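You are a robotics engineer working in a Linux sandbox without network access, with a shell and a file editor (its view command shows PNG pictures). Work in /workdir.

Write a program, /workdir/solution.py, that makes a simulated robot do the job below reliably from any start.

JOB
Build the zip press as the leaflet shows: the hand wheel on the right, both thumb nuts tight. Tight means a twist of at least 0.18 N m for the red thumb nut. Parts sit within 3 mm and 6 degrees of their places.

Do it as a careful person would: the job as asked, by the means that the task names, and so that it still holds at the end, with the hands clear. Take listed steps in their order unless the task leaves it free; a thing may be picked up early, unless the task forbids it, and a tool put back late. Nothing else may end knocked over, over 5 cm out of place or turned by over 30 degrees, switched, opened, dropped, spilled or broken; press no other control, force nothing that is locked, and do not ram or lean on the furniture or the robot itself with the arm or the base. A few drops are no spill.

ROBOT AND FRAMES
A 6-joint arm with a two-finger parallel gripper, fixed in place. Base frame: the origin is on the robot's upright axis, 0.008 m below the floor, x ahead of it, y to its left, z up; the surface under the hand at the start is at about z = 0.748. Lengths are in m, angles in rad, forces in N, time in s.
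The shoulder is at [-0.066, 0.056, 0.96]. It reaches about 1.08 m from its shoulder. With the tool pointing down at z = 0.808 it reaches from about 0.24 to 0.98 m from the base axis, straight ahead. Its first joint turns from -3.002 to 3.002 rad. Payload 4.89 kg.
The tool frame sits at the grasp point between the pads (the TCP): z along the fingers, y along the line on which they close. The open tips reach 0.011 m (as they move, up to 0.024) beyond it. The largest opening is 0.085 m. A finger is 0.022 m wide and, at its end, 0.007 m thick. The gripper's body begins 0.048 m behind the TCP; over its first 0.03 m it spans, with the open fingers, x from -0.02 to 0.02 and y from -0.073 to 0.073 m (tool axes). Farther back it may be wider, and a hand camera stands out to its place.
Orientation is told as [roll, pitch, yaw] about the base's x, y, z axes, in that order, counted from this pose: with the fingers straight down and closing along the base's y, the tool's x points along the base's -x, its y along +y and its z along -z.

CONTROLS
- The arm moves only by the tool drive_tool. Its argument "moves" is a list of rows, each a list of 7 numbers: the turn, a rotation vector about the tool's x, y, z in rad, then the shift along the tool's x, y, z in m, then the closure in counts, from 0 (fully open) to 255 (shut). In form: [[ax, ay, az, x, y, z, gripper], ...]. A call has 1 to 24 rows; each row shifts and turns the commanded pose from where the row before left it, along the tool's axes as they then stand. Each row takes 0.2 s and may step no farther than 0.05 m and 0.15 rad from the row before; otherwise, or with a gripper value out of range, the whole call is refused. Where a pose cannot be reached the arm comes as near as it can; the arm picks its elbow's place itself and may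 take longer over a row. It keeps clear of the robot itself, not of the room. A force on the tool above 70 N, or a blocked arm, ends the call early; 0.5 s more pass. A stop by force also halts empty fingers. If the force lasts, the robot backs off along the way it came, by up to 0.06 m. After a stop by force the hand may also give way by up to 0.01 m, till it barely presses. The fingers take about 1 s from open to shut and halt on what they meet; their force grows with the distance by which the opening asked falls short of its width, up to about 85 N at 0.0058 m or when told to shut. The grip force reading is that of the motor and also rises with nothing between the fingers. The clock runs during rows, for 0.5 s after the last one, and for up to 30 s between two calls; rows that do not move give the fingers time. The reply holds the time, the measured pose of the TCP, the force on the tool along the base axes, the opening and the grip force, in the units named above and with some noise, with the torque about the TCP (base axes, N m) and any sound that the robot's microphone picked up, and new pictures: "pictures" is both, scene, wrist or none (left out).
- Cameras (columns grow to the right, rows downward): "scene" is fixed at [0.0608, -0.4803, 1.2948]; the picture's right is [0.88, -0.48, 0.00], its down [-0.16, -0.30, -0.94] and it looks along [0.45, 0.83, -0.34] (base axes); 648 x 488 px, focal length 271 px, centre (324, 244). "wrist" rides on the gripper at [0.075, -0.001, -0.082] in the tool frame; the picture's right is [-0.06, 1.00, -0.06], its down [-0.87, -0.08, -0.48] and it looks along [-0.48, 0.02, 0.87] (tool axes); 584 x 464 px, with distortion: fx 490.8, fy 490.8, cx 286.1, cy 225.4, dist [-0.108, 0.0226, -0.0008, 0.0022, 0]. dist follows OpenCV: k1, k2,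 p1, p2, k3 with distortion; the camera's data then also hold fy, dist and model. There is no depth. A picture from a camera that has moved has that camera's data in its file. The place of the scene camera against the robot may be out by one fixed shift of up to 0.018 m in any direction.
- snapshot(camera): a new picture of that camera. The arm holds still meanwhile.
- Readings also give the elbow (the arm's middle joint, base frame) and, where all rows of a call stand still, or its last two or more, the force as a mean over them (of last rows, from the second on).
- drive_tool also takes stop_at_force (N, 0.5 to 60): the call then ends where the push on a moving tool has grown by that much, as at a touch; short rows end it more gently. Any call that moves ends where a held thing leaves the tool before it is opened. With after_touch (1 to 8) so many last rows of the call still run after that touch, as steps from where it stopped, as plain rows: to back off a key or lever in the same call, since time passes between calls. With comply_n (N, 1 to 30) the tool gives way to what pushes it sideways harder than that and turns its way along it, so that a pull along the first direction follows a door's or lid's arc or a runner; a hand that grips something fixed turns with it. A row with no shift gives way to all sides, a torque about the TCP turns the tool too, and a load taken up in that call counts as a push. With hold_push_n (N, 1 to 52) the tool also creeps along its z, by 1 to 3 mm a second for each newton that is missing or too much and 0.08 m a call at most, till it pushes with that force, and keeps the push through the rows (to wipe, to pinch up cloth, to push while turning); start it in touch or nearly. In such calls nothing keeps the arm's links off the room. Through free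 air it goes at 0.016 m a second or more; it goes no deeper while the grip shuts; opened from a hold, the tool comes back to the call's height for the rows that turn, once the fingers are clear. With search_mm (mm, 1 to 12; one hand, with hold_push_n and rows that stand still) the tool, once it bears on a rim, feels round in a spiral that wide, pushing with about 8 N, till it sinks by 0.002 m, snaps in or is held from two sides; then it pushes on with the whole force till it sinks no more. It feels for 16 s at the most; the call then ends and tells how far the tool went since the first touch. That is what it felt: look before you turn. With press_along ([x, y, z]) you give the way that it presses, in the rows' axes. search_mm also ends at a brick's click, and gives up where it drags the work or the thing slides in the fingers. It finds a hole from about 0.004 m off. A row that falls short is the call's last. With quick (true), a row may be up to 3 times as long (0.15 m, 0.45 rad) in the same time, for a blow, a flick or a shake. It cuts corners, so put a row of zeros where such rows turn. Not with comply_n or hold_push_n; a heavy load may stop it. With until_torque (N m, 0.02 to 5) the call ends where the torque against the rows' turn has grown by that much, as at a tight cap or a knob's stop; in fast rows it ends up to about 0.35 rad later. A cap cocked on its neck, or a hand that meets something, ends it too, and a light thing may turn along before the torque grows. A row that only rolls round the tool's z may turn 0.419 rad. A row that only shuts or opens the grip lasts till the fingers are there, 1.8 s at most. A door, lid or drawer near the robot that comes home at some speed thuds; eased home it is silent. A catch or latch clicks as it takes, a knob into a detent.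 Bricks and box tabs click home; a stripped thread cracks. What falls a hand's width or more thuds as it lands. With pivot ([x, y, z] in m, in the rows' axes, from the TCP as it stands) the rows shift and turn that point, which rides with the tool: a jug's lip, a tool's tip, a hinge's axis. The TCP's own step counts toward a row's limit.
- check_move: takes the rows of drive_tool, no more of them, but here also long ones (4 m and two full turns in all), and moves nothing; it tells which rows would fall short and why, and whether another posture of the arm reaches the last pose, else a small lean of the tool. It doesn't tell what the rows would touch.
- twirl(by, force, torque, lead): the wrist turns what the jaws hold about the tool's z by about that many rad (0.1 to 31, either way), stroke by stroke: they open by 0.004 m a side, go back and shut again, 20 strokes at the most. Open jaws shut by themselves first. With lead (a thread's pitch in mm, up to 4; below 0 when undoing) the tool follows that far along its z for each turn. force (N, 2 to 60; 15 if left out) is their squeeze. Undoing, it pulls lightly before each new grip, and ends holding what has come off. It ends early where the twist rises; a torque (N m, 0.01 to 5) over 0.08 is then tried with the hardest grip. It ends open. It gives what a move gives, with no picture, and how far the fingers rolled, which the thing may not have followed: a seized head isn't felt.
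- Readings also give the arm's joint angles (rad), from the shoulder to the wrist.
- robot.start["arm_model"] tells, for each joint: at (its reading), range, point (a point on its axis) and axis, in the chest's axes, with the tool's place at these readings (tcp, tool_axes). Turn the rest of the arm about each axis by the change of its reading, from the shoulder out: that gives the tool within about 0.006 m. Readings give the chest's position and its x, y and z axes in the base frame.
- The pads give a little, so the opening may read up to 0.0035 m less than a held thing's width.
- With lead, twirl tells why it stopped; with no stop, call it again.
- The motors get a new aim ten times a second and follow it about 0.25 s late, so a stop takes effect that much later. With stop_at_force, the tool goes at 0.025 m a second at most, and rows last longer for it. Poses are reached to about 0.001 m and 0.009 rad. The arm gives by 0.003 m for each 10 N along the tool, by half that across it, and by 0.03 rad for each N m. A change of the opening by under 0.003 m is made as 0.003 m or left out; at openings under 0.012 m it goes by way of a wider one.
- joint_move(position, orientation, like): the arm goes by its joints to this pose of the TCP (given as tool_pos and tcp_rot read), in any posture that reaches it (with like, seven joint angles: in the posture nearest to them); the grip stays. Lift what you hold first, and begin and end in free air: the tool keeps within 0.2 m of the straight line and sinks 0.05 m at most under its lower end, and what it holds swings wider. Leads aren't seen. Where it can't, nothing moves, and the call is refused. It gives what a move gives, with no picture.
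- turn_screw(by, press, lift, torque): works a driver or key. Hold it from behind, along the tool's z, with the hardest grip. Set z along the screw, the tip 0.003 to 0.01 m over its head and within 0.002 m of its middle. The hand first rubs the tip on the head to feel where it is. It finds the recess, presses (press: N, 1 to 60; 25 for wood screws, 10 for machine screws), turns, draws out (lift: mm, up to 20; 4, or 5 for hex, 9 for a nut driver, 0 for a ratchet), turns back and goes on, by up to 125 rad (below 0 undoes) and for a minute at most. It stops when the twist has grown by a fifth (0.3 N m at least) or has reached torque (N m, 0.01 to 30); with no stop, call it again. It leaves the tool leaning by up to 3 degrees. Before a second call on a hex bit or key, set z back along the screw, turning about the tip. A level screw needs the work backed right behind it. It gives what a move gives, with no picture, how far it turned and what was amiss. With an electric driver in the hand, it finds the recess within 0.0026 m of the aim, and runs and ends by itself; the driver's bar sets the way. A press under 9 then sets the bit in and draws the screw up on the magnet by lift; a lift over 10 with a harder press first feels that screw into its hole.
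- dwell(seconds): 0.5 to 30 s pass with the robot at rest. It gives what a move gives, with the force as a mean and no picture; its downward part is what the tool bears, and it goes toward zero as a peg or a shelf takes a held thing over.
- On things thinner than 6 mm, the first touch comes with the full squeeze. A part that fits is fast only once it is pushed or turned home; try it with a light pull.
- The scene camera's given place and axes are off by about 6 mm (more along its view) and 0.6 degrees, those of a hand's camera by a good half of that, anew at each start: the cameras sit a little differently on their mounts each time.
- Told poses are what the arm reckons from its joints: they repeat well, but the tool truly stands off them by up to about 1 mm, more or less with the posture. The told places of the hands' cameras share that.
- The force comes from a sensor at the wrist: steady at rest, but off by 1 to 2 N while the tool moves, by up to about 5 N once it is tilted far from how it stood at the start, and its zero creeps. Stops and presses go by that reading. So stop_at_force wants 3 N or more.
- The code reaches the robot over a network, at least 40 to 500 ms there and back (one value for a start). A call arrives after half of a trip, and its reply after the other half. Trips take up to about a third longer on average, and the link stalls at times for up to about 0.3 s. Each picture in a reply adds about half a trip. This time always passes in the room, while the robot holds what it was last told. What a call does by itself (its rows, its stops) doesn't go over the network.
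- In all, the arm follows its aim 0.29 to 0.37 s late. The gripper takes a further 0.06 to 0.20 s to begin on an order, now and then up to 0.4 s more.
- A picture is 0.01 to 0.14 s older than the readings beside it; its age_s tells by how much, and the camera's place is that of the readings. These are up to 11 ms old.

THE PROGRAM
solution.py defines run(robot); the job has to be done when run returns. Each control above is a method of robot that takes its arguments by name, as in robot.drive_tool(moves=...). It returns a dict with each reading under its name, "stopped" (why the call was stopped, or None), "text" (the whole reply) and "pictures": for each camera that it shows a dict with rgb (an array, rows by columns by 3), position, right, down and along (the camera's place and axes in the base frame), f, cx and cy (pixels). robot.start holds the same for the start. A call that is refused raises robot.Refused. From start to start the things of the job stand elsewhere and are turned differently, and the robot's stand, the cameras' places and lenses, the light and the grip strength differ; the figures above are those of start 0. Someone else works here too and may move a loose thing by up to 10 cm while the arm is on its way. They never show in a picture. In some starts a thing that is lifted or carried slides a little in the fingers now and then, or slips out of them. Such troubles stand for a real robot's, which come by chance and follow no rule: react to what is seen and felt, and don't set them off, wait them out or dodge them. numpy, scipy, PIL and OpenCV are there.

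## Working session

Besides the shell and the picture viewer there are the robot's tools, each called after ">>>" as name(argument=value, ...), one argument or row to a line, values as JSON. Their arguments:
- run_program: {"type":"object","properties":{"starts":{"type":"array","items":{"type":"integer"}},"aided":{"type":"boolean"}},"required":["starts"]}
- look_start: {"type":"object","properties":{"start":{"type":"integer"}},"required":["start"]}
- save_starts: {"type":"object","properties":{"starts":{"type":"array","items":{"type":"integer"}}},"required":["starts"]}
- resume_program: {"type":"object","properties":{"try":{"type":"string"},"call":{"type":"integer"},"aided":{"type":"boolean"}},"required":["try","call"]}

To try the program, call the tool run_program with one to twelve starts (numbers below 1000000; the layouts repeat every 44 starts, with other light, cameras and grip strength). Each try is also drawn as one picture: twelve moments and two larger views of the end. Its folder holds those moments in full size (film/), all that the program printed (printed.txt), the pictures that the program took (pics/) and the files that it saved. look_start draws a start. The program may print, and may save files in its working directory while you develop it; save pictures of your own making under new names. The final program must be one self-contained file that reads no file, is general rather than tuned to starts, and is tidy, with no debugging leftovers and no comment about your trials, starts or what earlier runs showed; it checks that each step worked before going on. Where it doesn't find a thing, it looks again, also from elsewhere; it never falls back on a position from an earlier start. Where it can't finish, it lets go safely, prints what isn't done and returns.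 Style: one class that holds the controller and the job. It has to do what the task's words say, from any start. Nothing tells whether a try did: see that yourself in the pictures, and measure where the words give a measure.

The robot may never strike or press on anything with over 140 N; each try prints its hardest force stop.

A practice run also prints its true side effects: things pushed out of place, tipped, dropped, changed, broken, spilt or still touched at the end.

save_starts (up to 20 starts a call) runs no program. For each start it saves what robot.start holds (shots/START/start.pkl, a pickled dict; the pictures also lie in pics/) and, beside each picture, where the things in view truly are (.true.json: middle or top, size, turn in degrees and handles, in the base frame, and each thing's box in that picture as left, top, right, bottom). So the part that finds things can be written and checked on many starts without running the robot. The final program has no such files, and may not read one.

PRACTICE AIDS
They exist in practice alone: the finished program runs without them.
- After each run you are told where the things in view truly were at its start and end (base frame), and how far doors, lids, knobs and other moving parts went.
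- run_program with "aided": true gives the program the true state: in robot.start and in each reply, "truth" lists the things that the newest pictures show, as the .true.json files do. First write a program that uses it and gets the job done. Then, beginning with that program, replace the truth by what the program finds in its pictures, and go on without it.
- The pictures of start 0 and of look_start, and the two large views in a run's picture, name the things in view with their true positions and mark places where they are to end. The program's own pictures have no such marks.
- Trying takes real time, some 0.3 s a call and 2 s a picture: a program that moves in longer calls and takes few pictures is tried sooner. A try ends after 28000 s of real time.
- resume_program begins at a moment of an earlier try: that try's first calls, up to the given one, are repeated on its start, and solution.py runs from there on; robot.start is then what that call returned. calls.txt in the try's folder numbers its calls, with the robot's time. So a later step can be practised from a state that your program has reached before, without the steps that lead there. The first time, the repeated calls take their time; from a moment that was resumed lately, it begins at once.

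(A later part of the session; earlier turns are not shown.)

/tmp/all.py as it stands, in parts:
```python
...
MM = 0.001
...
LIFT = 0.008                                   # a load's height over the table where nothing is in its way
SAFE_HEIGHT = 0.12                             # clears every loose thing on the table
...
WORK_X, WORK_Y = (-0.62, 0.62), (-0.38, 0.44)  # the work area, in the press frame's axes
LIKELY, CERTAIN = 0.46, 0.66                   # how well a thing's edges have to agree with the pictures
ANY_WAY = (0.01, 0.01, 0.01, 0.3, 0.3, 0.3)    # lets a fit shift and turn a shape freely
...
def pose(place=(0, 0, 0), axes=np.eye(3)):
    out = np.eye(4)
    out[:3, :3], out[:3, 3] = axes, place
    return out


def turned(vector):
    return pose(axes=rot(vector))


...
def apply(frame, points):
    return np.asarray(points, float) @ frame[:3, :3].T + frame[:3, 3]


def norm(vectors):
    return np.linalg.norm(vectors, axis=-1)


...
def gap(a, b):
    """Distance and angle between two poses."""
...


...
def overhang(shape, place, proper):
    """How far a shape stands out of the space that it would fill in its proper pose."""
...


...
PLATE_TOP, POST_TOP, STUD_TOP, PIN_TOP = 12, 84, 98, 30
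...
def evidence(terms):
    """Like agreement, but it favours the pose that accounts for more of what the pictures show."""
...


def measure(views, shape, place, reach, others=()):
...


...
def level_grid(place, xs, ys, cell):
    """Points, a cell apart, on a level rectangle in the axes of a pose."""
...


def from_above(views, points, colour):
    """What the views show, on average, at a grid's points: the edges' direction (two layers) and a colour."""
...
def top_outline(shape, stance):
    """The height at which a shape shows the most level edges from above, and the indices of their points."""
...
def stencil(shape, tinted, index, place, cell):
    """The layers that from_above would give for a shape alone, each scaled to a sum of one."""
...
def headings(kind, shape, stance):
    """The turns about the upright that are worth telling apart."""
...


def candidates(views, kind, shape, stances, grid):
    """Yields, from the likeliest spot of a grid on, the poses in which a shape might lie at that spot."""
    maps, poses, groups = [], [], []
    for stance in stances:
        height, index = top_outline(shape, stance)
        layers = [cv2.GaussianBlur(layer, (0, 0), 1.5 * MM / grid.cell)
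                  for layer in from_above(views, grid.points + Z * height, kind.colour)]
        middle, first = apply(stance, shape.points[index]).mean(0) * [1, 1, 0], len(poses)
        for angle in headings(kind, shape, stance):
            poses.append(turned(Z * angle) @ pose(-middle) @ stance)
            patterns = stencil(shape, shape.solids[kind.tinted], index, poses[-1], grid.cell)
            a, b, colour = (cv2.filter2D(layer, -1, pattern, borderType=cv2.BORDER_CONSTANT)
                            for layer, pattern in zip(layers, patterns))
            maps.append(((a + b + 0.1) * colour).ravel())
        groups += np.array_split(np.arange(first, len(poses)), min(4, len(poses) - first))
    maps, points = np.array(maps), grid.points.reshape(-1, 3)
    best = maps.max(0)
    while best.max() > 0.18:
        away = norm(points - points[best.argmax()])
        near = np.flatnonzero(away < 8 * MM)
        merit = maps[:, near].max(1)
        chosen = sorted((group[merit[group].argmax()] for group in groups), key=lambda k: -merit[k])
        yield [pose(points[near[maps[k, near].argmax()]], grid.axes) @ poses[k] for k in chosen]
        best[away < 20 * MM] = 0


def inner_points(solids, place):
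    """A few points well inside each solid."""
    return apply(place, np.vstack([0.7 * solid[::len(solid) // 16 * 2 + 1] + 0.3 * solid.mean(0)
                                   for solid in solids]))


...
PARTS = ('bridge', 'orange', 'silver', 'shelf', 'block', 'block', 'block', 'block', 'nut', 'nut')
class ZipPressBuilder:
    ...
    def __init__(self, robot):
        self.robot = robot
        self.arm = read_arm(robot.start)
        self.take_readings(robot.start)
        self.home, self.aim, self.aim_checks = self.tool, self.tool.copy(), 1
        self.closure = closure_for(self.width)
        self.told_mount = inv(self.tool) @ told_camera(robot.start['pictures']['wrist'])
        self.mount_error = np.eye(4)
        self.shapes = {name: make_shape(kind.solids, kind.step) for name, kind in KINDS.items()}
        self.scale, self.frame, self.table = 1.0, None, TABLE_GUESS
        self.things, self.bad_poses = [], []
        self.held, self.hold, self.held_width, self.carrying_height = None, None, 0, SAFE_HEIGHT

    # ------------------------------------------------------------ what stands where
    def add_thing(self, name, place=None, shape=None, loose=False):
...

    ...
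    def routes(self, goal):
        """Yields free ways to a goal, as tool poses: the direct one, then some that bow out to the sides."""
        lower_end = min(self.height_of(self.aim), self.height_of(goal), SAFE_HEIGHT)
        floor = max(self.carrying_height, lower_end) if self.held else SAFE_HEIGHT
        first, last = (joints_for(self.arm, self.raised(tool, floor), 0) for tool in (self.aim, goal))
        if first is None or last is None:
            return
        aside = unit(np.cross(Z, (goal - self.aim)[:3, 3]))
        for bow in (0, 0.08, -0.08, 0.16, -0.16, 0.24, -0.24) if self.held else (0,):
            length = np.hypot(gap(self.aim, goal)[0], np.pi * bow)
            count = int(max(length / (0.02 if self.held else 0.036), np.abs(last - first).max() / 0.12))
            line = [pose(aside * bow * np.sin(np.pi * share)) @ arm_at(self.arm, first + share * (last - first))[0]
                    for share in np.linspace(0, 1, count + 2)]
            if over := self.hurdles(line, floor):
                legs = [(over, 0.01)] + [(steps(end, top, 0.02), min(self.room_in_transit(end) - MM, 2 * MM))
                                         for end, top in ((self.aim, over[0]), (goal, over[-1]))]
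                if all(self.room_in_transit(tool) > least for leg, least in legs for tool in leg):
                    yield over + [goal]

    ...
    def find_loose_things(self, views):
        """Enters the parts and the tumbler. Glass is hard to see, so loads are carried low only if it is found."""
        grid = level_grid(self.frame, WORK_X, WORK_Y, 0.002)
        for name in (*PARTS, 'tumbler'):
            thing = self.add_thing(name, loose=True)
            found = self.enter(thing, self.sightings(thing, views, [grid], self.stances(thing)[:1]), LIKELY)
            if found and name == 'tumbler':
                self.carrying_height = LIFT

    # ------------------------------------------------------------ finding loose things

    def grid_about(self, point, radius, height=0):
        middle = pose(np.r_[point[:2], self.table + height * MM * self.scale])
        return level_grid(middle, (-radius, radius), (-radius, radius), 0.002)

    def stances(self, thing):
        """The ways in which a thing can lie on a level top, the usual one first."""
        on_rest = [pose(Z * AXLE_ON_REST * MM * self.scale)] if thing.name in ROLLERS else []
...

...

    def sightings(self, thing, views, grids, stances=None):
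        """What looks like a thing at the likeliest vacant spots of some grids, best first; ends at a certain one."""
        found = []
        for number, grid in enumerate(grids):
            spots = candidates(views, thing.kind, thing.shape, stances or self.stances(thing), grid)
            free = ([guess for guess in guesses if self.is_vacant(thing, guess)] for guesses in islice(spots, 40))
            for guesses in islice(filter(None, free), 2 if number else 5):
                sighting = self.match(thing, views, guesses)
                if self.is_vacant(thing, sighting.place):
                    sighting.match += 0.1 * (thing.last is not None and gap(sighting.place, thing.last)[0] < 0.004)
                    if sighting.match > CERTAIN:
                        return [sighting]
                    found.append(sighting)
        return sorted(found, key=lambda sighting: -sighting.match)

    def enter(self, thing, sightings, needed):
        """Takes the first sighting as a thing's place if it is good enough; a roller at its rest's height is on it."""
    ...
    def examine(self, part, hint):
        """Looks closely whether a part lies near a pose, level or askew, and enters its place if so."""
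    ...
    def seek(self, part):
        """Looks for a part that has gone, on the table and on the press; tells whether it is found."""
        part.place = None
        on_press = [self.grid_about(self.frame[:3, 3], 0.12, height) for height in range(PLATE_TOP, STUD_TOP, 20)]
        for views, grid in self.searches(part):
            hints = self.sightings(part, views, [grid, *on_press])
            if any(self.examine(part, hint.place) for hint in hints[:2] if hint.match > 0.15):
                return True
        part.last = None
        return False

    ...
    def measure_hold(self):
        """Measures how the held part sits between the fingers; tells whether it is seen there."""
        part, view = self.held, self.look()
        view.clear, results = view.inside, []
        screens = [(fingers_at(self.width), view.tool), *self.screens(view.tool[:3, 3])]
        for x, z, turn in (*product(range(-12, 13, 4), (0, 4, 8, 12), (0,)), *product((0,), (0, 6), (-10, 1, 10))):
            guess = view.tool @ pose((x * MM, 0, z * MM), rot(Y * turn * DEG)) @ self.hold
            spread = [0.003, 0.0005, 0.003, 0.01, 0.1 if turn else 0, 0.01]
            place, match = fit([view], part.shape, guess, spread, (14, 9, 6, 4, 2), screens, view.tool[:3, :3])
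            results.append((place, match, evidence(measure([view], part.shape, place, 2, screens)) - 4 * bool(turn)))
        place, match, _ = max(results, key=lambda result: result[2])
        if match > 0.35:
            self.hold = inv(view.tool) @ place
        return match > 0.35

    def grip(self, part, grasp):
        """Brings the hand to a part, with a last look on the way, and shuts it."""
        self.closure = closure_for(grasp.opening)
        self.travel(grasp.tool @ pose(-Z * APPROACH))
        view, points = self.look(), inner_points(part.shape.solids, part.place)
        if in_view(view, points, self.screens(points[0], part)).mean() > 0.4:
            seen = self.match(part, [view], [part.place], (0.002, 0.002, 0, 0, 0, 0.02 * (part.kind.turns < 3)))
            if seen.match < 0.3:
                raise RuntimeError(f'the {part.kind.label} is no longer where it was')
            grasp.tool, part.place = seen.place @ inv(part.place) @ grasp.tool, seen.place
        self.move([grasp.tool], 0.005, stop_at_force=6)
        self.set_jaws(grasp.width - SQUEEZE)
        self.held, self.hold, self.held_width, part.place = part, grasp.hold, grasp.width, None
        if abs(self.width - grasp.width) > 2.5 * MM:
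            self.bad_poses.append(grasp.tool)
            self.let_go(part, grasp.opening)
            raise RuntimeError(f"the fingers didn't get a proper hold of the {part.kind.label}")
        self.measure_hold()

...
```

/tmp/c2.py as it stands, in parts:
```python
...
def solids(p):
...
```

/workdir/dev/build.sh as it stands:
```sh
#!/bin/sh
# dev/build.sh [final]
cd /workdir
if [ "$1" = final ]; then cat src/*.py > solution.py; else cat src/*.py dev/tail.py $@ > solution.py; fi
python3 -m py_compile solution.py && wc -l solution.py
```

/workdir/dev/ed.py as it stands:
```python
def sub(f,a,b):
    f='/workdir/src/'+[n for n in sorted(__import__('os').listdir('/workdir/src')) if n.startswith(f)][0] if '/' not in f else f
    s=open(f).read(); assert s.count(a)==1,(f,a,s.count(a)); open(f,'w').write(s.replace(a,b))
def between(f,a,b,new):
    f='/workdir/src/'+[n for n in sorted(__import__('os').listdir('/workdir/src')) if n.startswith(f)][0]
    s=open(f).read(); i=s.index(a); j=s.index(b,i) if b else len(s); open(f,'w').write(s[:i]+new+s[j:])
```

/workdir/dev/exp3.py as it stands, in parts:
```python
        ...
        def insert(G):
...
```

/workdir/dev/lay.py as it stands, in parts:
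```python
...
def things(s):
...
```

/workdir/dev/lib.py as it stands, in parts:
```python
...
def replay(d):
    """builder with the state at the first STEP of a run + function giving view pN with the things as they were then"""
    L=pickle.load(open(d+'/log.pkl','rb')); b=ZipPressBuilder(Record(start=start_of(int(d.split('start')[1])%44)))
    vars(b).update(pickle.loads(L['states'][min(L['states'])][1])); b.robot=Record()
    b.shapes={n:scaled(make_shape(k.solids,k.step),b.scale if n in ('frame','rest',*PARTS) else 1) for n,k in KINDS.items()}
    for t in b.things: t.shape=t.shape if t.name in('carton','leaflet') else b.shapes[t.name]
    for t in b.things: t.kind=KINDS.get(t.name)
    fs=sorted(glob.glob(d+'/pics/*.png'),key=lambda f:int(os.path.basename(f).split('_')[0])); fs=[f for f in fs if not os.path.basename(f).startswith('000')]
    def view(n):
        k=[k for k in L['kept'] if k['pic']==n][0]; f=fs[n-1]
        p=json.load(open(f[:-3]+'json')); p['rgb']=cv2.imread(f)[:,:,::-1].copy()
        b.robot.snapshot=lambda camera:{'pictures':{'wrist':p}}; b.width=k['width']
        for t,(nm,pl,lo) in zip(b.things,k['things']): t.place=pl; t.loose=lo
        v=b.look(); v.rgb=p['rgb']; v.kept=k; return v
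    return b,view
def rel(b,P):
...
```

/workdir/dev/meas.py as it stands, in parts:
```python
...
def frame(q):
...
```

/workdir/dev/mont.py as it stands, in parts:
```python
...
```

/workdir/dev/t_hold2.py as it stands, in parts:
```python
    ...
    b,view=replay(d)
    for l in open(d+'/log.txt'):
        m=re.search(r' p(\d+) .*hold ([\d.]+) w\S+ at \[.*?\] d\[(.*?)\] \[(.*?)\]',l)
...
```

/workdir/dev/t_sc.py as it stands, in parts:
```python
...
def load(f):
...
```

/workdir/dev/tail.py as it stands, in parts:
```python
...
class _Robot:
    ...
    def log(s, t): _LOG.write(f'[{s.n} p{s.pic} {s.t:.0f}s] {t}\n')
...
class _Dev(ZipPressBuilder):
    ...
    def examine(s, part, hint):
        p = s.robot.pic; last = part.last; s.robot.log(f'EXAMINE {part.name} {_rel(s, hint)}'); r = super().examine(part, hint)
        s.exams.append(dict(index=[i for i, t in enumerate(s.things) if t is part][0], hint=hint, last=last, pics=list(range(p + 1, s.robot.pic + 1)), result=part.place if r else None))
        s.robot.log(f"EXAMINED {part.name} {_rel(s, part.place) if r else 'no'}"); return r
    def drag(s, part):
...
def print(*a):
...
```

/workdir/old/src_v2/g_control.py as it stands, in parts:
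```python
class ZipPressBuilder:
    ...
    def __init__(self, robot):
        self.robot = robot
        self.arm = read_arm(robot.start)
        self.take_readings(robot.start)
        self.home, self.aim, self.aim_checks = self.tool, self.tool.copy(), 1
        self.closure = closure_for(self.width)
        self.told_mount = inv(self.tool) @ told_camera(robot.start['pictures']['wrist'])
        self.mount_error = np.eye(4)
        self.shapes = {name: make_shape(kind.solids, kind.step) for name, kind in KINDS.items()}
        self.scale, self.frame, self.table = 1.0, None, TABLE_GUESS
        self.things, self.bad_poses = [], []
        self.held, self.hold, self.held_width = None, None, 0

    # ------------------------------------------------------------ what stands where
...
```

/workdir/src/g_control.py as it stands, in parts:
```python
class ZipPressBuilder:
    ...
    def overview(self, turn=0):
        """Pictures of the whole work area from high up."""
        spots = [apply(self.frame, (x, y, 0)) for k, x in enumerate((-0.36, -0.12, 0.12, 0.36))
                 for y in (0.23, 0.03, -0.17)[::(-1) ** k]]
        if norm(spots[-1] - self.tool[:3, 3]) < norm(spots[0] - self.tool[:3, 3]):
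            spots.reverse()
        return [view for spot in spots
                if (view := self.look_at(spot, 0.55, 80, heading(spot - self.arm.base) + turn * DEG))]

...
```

View /workdir/dev/m.png

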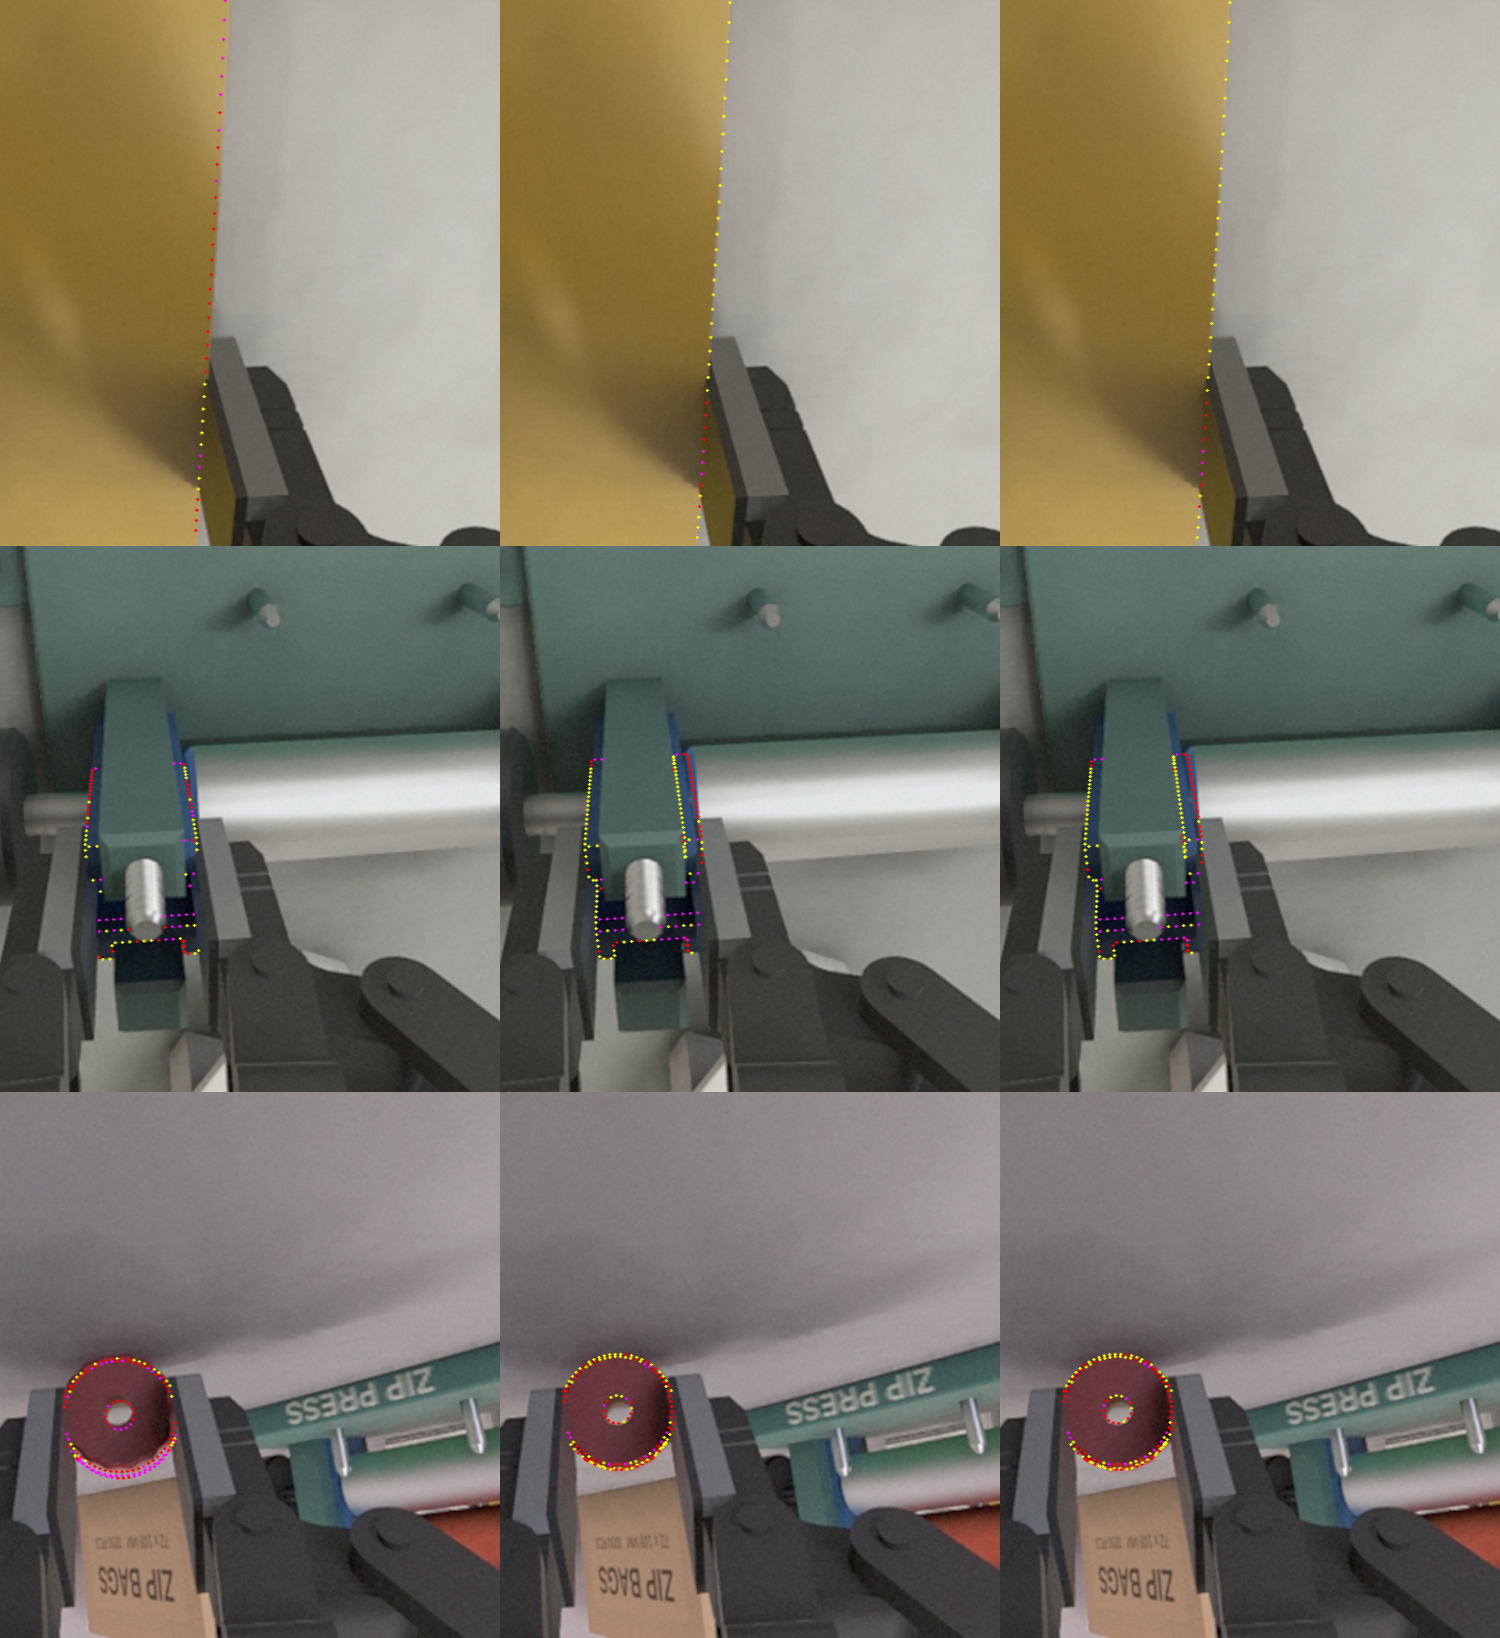

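```bash
cd /workdir && python3 - <<'E'
import sys; sys.path.insert(0,'dev')
from ed import *
sub('h_job','''            results.append((place, match, evidence(measure([view], part.shape, place, 2, screens)) - 4 * bool(turn)))
''','''            doubt = 4 * bool(turn) + 0.3 * gap(place, view.tool @ self.hold)[0] / MM
            results.append((place, match, evidence(measure([view], part.shape, place, 2, screens)) - doubt))
''')
# always carry low
sub('g_control','''        self.held, self.hold, self.held_width, self.carrying_height = None, None, 0, SAFE_HEIGHT
''','''        self.held, self.hold, self.held_width = None, None, 0
''')
sub('g_control','floor = max(self.carrying_height, lower_end) if','floor = max(LIFT, lower_end) if')
between('g_control','''        """Enters the parts and the tumbler. Glass''','''    # ------------------------------------------------------------ finding loose things''','''        """Enters the parts, and a tumbler if there is one; glass shows only faintly."""
        grid = level_grid(self.frame, WORK_X, WORK_Y, 0.002)
        for name in (*PARTS, 'tumbler'):
            thing = self.add_thing(name, loose=True)
            sightings = self.sightings(thing, views, [grid], self.stances(thing)[:1], 10)
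            self.enter(thing, sightings, FAINT if name == 'tumbler' else LIKELY)

''')
sub('a_geom',"LIKELY, CERTAIN = 0.46, 0.66                   #","FAINT, LIKELY, CERTAIN = 0.3, 0.46, 0.66       #")
sub('h_job','if seen.match < 0.3:','if seen.match < FAINT:')
sub('g_control','def sightings(self, thing, views, grids, stances=None):','def sightings(self, thing, views, grids, stances=None, count=5):')
sub('g_control','''for guesses in islice(spots, 40))
            for guesses in islice(filter(None, free), 2 if number else 5):''','''for guesses in islice(spots, 80))
            for guesses in islice(filter(None, free), 4 if number else count):''')
sub('g_control','hints = self.sightings(part, views, [grid, *on_press])','hints = self.sightings(part, views, [grid, *on_press], count=24)')
between('d_detect','def candidates(','def inner_points','''def candidates(views, kind, shape, stances, grid):
    """Yields the poses in which a shape might lie at a spot of a grid: the likeliest spot for each stance in turn."""
    maps, best_maps, poses, groups = [], [], [], []
    for stance in stances:
        height, index = top_outline(shape, stance)
        layers = [cv2.GaussianBlur(layer, (0, 0), 1.5 * MM / grid.cell)
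                  for layer in from_above(views, grid.points + Z * height, kind.colour)]
        middle, first = apply(stance, shape.points[index]).mean(0) * [1, 1, 0], len(poses)
        for angle in headings(kind, shape, stance):
            poses.append(turned(Z * angle) @ pose(-middle) @ stance)
            patterns = stencil(shape, shape.solids[kind.tinted], index, poses[-1], grid.cell)
            a, b, colour = (cv2.filter2D(layer, -1, pattern, borderType=cv2.BORDER_CONSTANT)
                            for layer, pattern in zip(layers, patterns))
            maps.append(((a + b + 0.1) * colour).ravel())
        best_maps.append(np.max(maps[first:], axis=0))
        groups += np.array_split(np.arange(first, len(poses)), min(4, len(poses) - first))
    maps, points = np.array(maps), grid.points.reshape(-1, 3)
    while best_maps := [best for best in best_maps if best.max() > 0.18]:
        for best in sorted(best_maps, key=lambda best: -best.max()):
            away = norm(points - points[best.argmax()])
            near = np.flatnonzero(away < 8 * MM)
            merit = maps[:, near].max(1)
            chosen = sorted((group[merit[group].argmax()] for group in groups), key=lambda k: -merit[k])
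            yield [pose(points[near[maps[k, near].argmax()]], grid.axes) @ poses[k] for k in chosen]
            best[away < 20 * MM] = 0


''')
E
cat > dev/t_seek.py <<'E'
# for each SEEK in the runs: does the first search (and the overview, if taken) find the part?  also re-runs each EXAMINE
import sys,re,time; sys.path.insert(0,'dev')
from lib import *
for d in sys.argv[1:]:
    T=open(d+'/log.txt').read()
    if 'EXAMINE' not in T: continue
    b,view=replay(d); L=pickle.load(open(d+'/log.pkl','rb')); n=0
    for m in re.finditer(r' p(\d+) \d+s\] SEEK (\w+)',T):
        n+=1
        if n>3: break
        p=int(m[1]); V=[view(k) for k in range(p+1,p+4)]
        part=[t for t in b.things if t.name==m[2] and t.place is None][0]
        v=V[1]; spot=v.camera[:3,3]+v.camera[:3,2]*0.42
        on_press = [b.grid_about(b.frame[:3, 3], 0.12, height) for height in range(PLATE_TOP, STUD_TOP, 20)]
        t=time.process_time(); h=b.sightings(part,V,[b.grid_about(spot,0.22),*on_press],count=24)
        r=re.search(r'EXAMINED '+m[2]+r' (\[.*)',T[m.end():])
        print(d[5:],p,m[2],[f'{x.match:.2f} {rel(b,x.place)}' for x in h[:1]],'| was',r and r[1],f'{time.process_time()-t:.0f}s',flush=True)
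    for e in L['exams'][:8]:
        if e['result'] is None: continue
        V=[view(k) for k in e['pics']]; part=b.things[e['index']]; part.last=e['last']
        b.look_round=lambda *a:V; ok=b.examine(part,e['hint'])
        if not ok or overhang(part.shape,part.place,e['result'])>0.0015: print('  EXAM differs',d[5:],e['pics'],part.name,ok and rel(b,part.place),'| was',rel(b,e['result']),flush=True)
E
(timeout 570 python3 dev/t_seek.py runs/030_* runs/018_* > /tmp/h1.txt 2>&1 &  timeout 570 python3 dev/t_seek.py runs/027_* runs/025_* > /tmp/h2.txt 2>&1; wait); cat /tmp/h1.txt /tmp/h2.txt | tr -s ' '
```

```text
030_start100 88 shelf ['0.78 [ 14.8 -189.2 40.8] yaw133 tip180'] | was None 3s
030_start100 133 shelf ['0.31 [-177.3 -85.9 33.7] yaw170 tip75'] | was None 38s
030_start100 169 shelf ['0.30 [276.2 -36.5 19.1] yaw179 tip82'] | was None 37s
030_start103 37 block ['0.78 [-255.6 22.8 0. ] yaw33 tip0'] | was [-255.6 22.9 0. ] yaw33 tip0 1s
030_start93 27 block ['0.73 [-186.7 -85.5 0. ] yaw14 tip0'] | was [-186.8 -85.4 -0. ] yaw14 tip0 2s
030_start93 71 nut ['0.02 [-50.5 21.7 74.5] yaw-105 tip47'] | was [-542.8 -290.7 12.4] yaw-91 tip90 4s
030_start93 92 nut [] | was None 1s
030_start99 40 block ['0.78 [-14.8 179.2 -0. ] yaw117 tip0'] | was [-15. 179. -0.] yaw117 tip0 1s
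030_start99 79 shelf ['0.82 [ 58.9 -118.7 0. ] yaw6 tip0'] | was [ 58.9 -119. 0.2] yaw-174 tip1 3s
018_start60 72 shelf ['0.31 [-26.5 -49.3 49.9] yaw-0 tip0'] | was None 56s
018_start60 117 shelf ['0.40 [ 56.2 -62.3 11.5] yaw0 tip0'] | was None 39s
018_start60 153 shelf ['0.42 [ 55.9 -61.9 11.5] yaw0 tip0'] | was None 37s
018_start63 32 silver ['0.37 [189.9 -34.7 31.3] yaw-13 tip0'] | was [189. -37.8 48. ] yaw-11 tip11 26s
018_start65 66 nut ['0.37 [-63.9 29.1 64.2] yaw-94 tip90'] | was None 2s
018_start65 96 nut [] | was None 1s
018_start65 120 nut [] | was None 1s
018_start67 62 nut ['0.82 [-51.7 -64.2 11.8] yaw42 tip0'] | was [-51.5 -64. 11.8] yaw40 tip0 2s
018_start67 84 shelf ['0.82 [ -0.6 -43.5 11.8] yaw0 tip0'] | was [ -0.5 -43.2 11.8] yaw0 tip0 21s
027_start83 22 block ['0.79 [-64.7 68.5 -0. ] yaw74 tip0'] | was [-64.6 68.3 0. ] yaw74 tip0 2s
027_start86 22 block ['0.77 [-138.5 61.4 0. ] yaw-8 tip0'] | was [-138.7 61.6 -0. ] yaw-9 tip0 2s
027_start88 51 orange ['0.84 [-295.3 7.8 30.7] yaw17 tip0'] | was [-295.1 7.6 30.7] yaw17 tip0 1s
027_start88 60 orange ['0.72 [-202. -91.8 14.5] yaw8 tip0'] | was [-201.7 -91.8 14.5] yaw8 tip0 1s
027_start90 40 silver ['0.84 [282.7 8.9 29.9] yaw11 tip0'] | was [282.9 8.9 29.9] yaw11 tip0 2s
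027_start90 84 shelf ['0.80 [ 5.2 115.3 -0. ] yaw56 tip0'] | was [ 5.2 115.4 0. ] yaw55 tip0 3s
025_start73 68 nut ['0.88 [-167. -62. 15.7] yaw47 tip180'] | was [-167.2 -61.9 15.7] yaw46 tip180 1s
025_start75 71 shelf ['0.79 [-150.8 50.8 0. ] yaw12 tip0'] | was [-150.6 50.9 0.2] yaw-168 tip0 3s
025_start76 32 silver ['0.82 [273.1 -60.2 29.3] yaw19 tip0'] | was [272.9 -60. 29.2] yaw19 tip0 2s
025_start76 46 block ['0.66 [-109. 1.4 0. ] yaw11 tip0'] | was [-109.3 1.6 -0. ] yaw11 tip0 2s
025_start76 85 shelf ['0.24 [29.2 1.5 44.3] yaw-90 tip75'] | was [ 251.9 -194.4 18.6] yaw123 tip82 54s
025_start77 45 block ['0.37 [-240. 35.8 10.1] yaw-73 tip90'] | was [-237.9 37.9 17.6] yaw-67 tip104 5s
025_start78 74 nut ['0.82 [ 94.5 -95.4 15. ] yaw41 tip180'] | was [ 94.7 -95.2 15. ] yaw40 tip180 1s
025_start79 70 shelf ['0.84 [ -5.7 -152.6 -0. ] yaw13 tip0'] | was [ -5.7 -153. 0. ] yaw13 tip1 2s
025_start80 42 block ['0.77 [ 12.2 -117.5 28.5] yaw-13 tip180'] | was [ 12.3 -117. 28.5] yaw-13 tip180 1s
```

```bash
cd /workdir && python3 - <<'E'
import sys; sys.path.insert(0,'dev')
from ed import *
sub('g_control','stances=None, count=5):','stances=None, count=8):')
sub('g_control','self.stances(thing)[:1], 10)','self.stances(thing)[:1])')
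E
cat > /tmp/c.py <<'E'
import sys,time; sys.path.insert(0,'dev')
from lib import *
b,view=replay('runs/030_start100')
for r in (range(98,110),range(116,128)):
    V=[view(n) for n in r]
    part=[t for t in b.things if t.name=='shelf'][0]
    t=time.process_time(); h=b.sightings(part,V,[level_grid(b.frame, WORK_X, WORK_Y, 0.0025)],count=24)
    print([f'{x.match:.2f} {rel(b,x.place)}' for x in h[:2]],time.process_time()-t)
E
cat > /tmp/d.py <<'E'
import sys,time; sys.path.insert(0,'dev')
from lib import *
for d in sys.argv[1:]:
    b,view=replay(d); old=[(t.name,t.place) for t in b.things]; fx=[(t,t.place) for t in b.things if not t.loose]
    V=[view(n) for n in range(2,15)]
    for t,p in fx: t.place=p; t.loose=False
    b.things=[t for t,p in fx]; b.find_loose_things(V)
    out=[]
    for t in b.things:
        g=min([gap(t.place,p)[0] for n,p in old if n==t.name and p is not None] or [9]) if t.place is not None else None
        if g is None or g>0.002: out.append((t.name,g,t.place is not None and rel(b,t.place)))
    print(d,out,flush=True)
E
(python3 /tmp/c.py > /tmp/h1.txt 2>&1 & python3 /tmp/d.py runs/030_start{93,103,100} runs/025_start77 runs/018_start{59,64} > /tmp/h2.txt 2>&1; wait); cat /tmp/h1.txt /tmp/h2.txt
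```

```text
['0.83 [  14.6 -189.1   40.8] yaw-47 tip180'] 5.563266066
['0.82 [  14.3 -189.1   40.8] yaw-47 tip180'] 5.968112229999999
runs/030_start93 [('tumbler', None, False)]
runs/030_start103 [('tumbler', None, False)]
runs/030_start100 []
runs/025_start77 [('tumbler', None, False)]
runs/018_start59 [('tumbler', 9, '[-579.6 -165.1    0. ] yaw-0 tip0')]
runs/018_start64 []
```

```bash
cd /workdir && python3 - <<'E'
import sys; sys.path.insert(0,'dev')
from ed import *
sub('g_control','(-0.36, -0.12, 0.12, 0.36)','(-0.42, -0.14, 0.14, 0.42)')
E
dev/build.sh
```

```text
1654 solution.py
```

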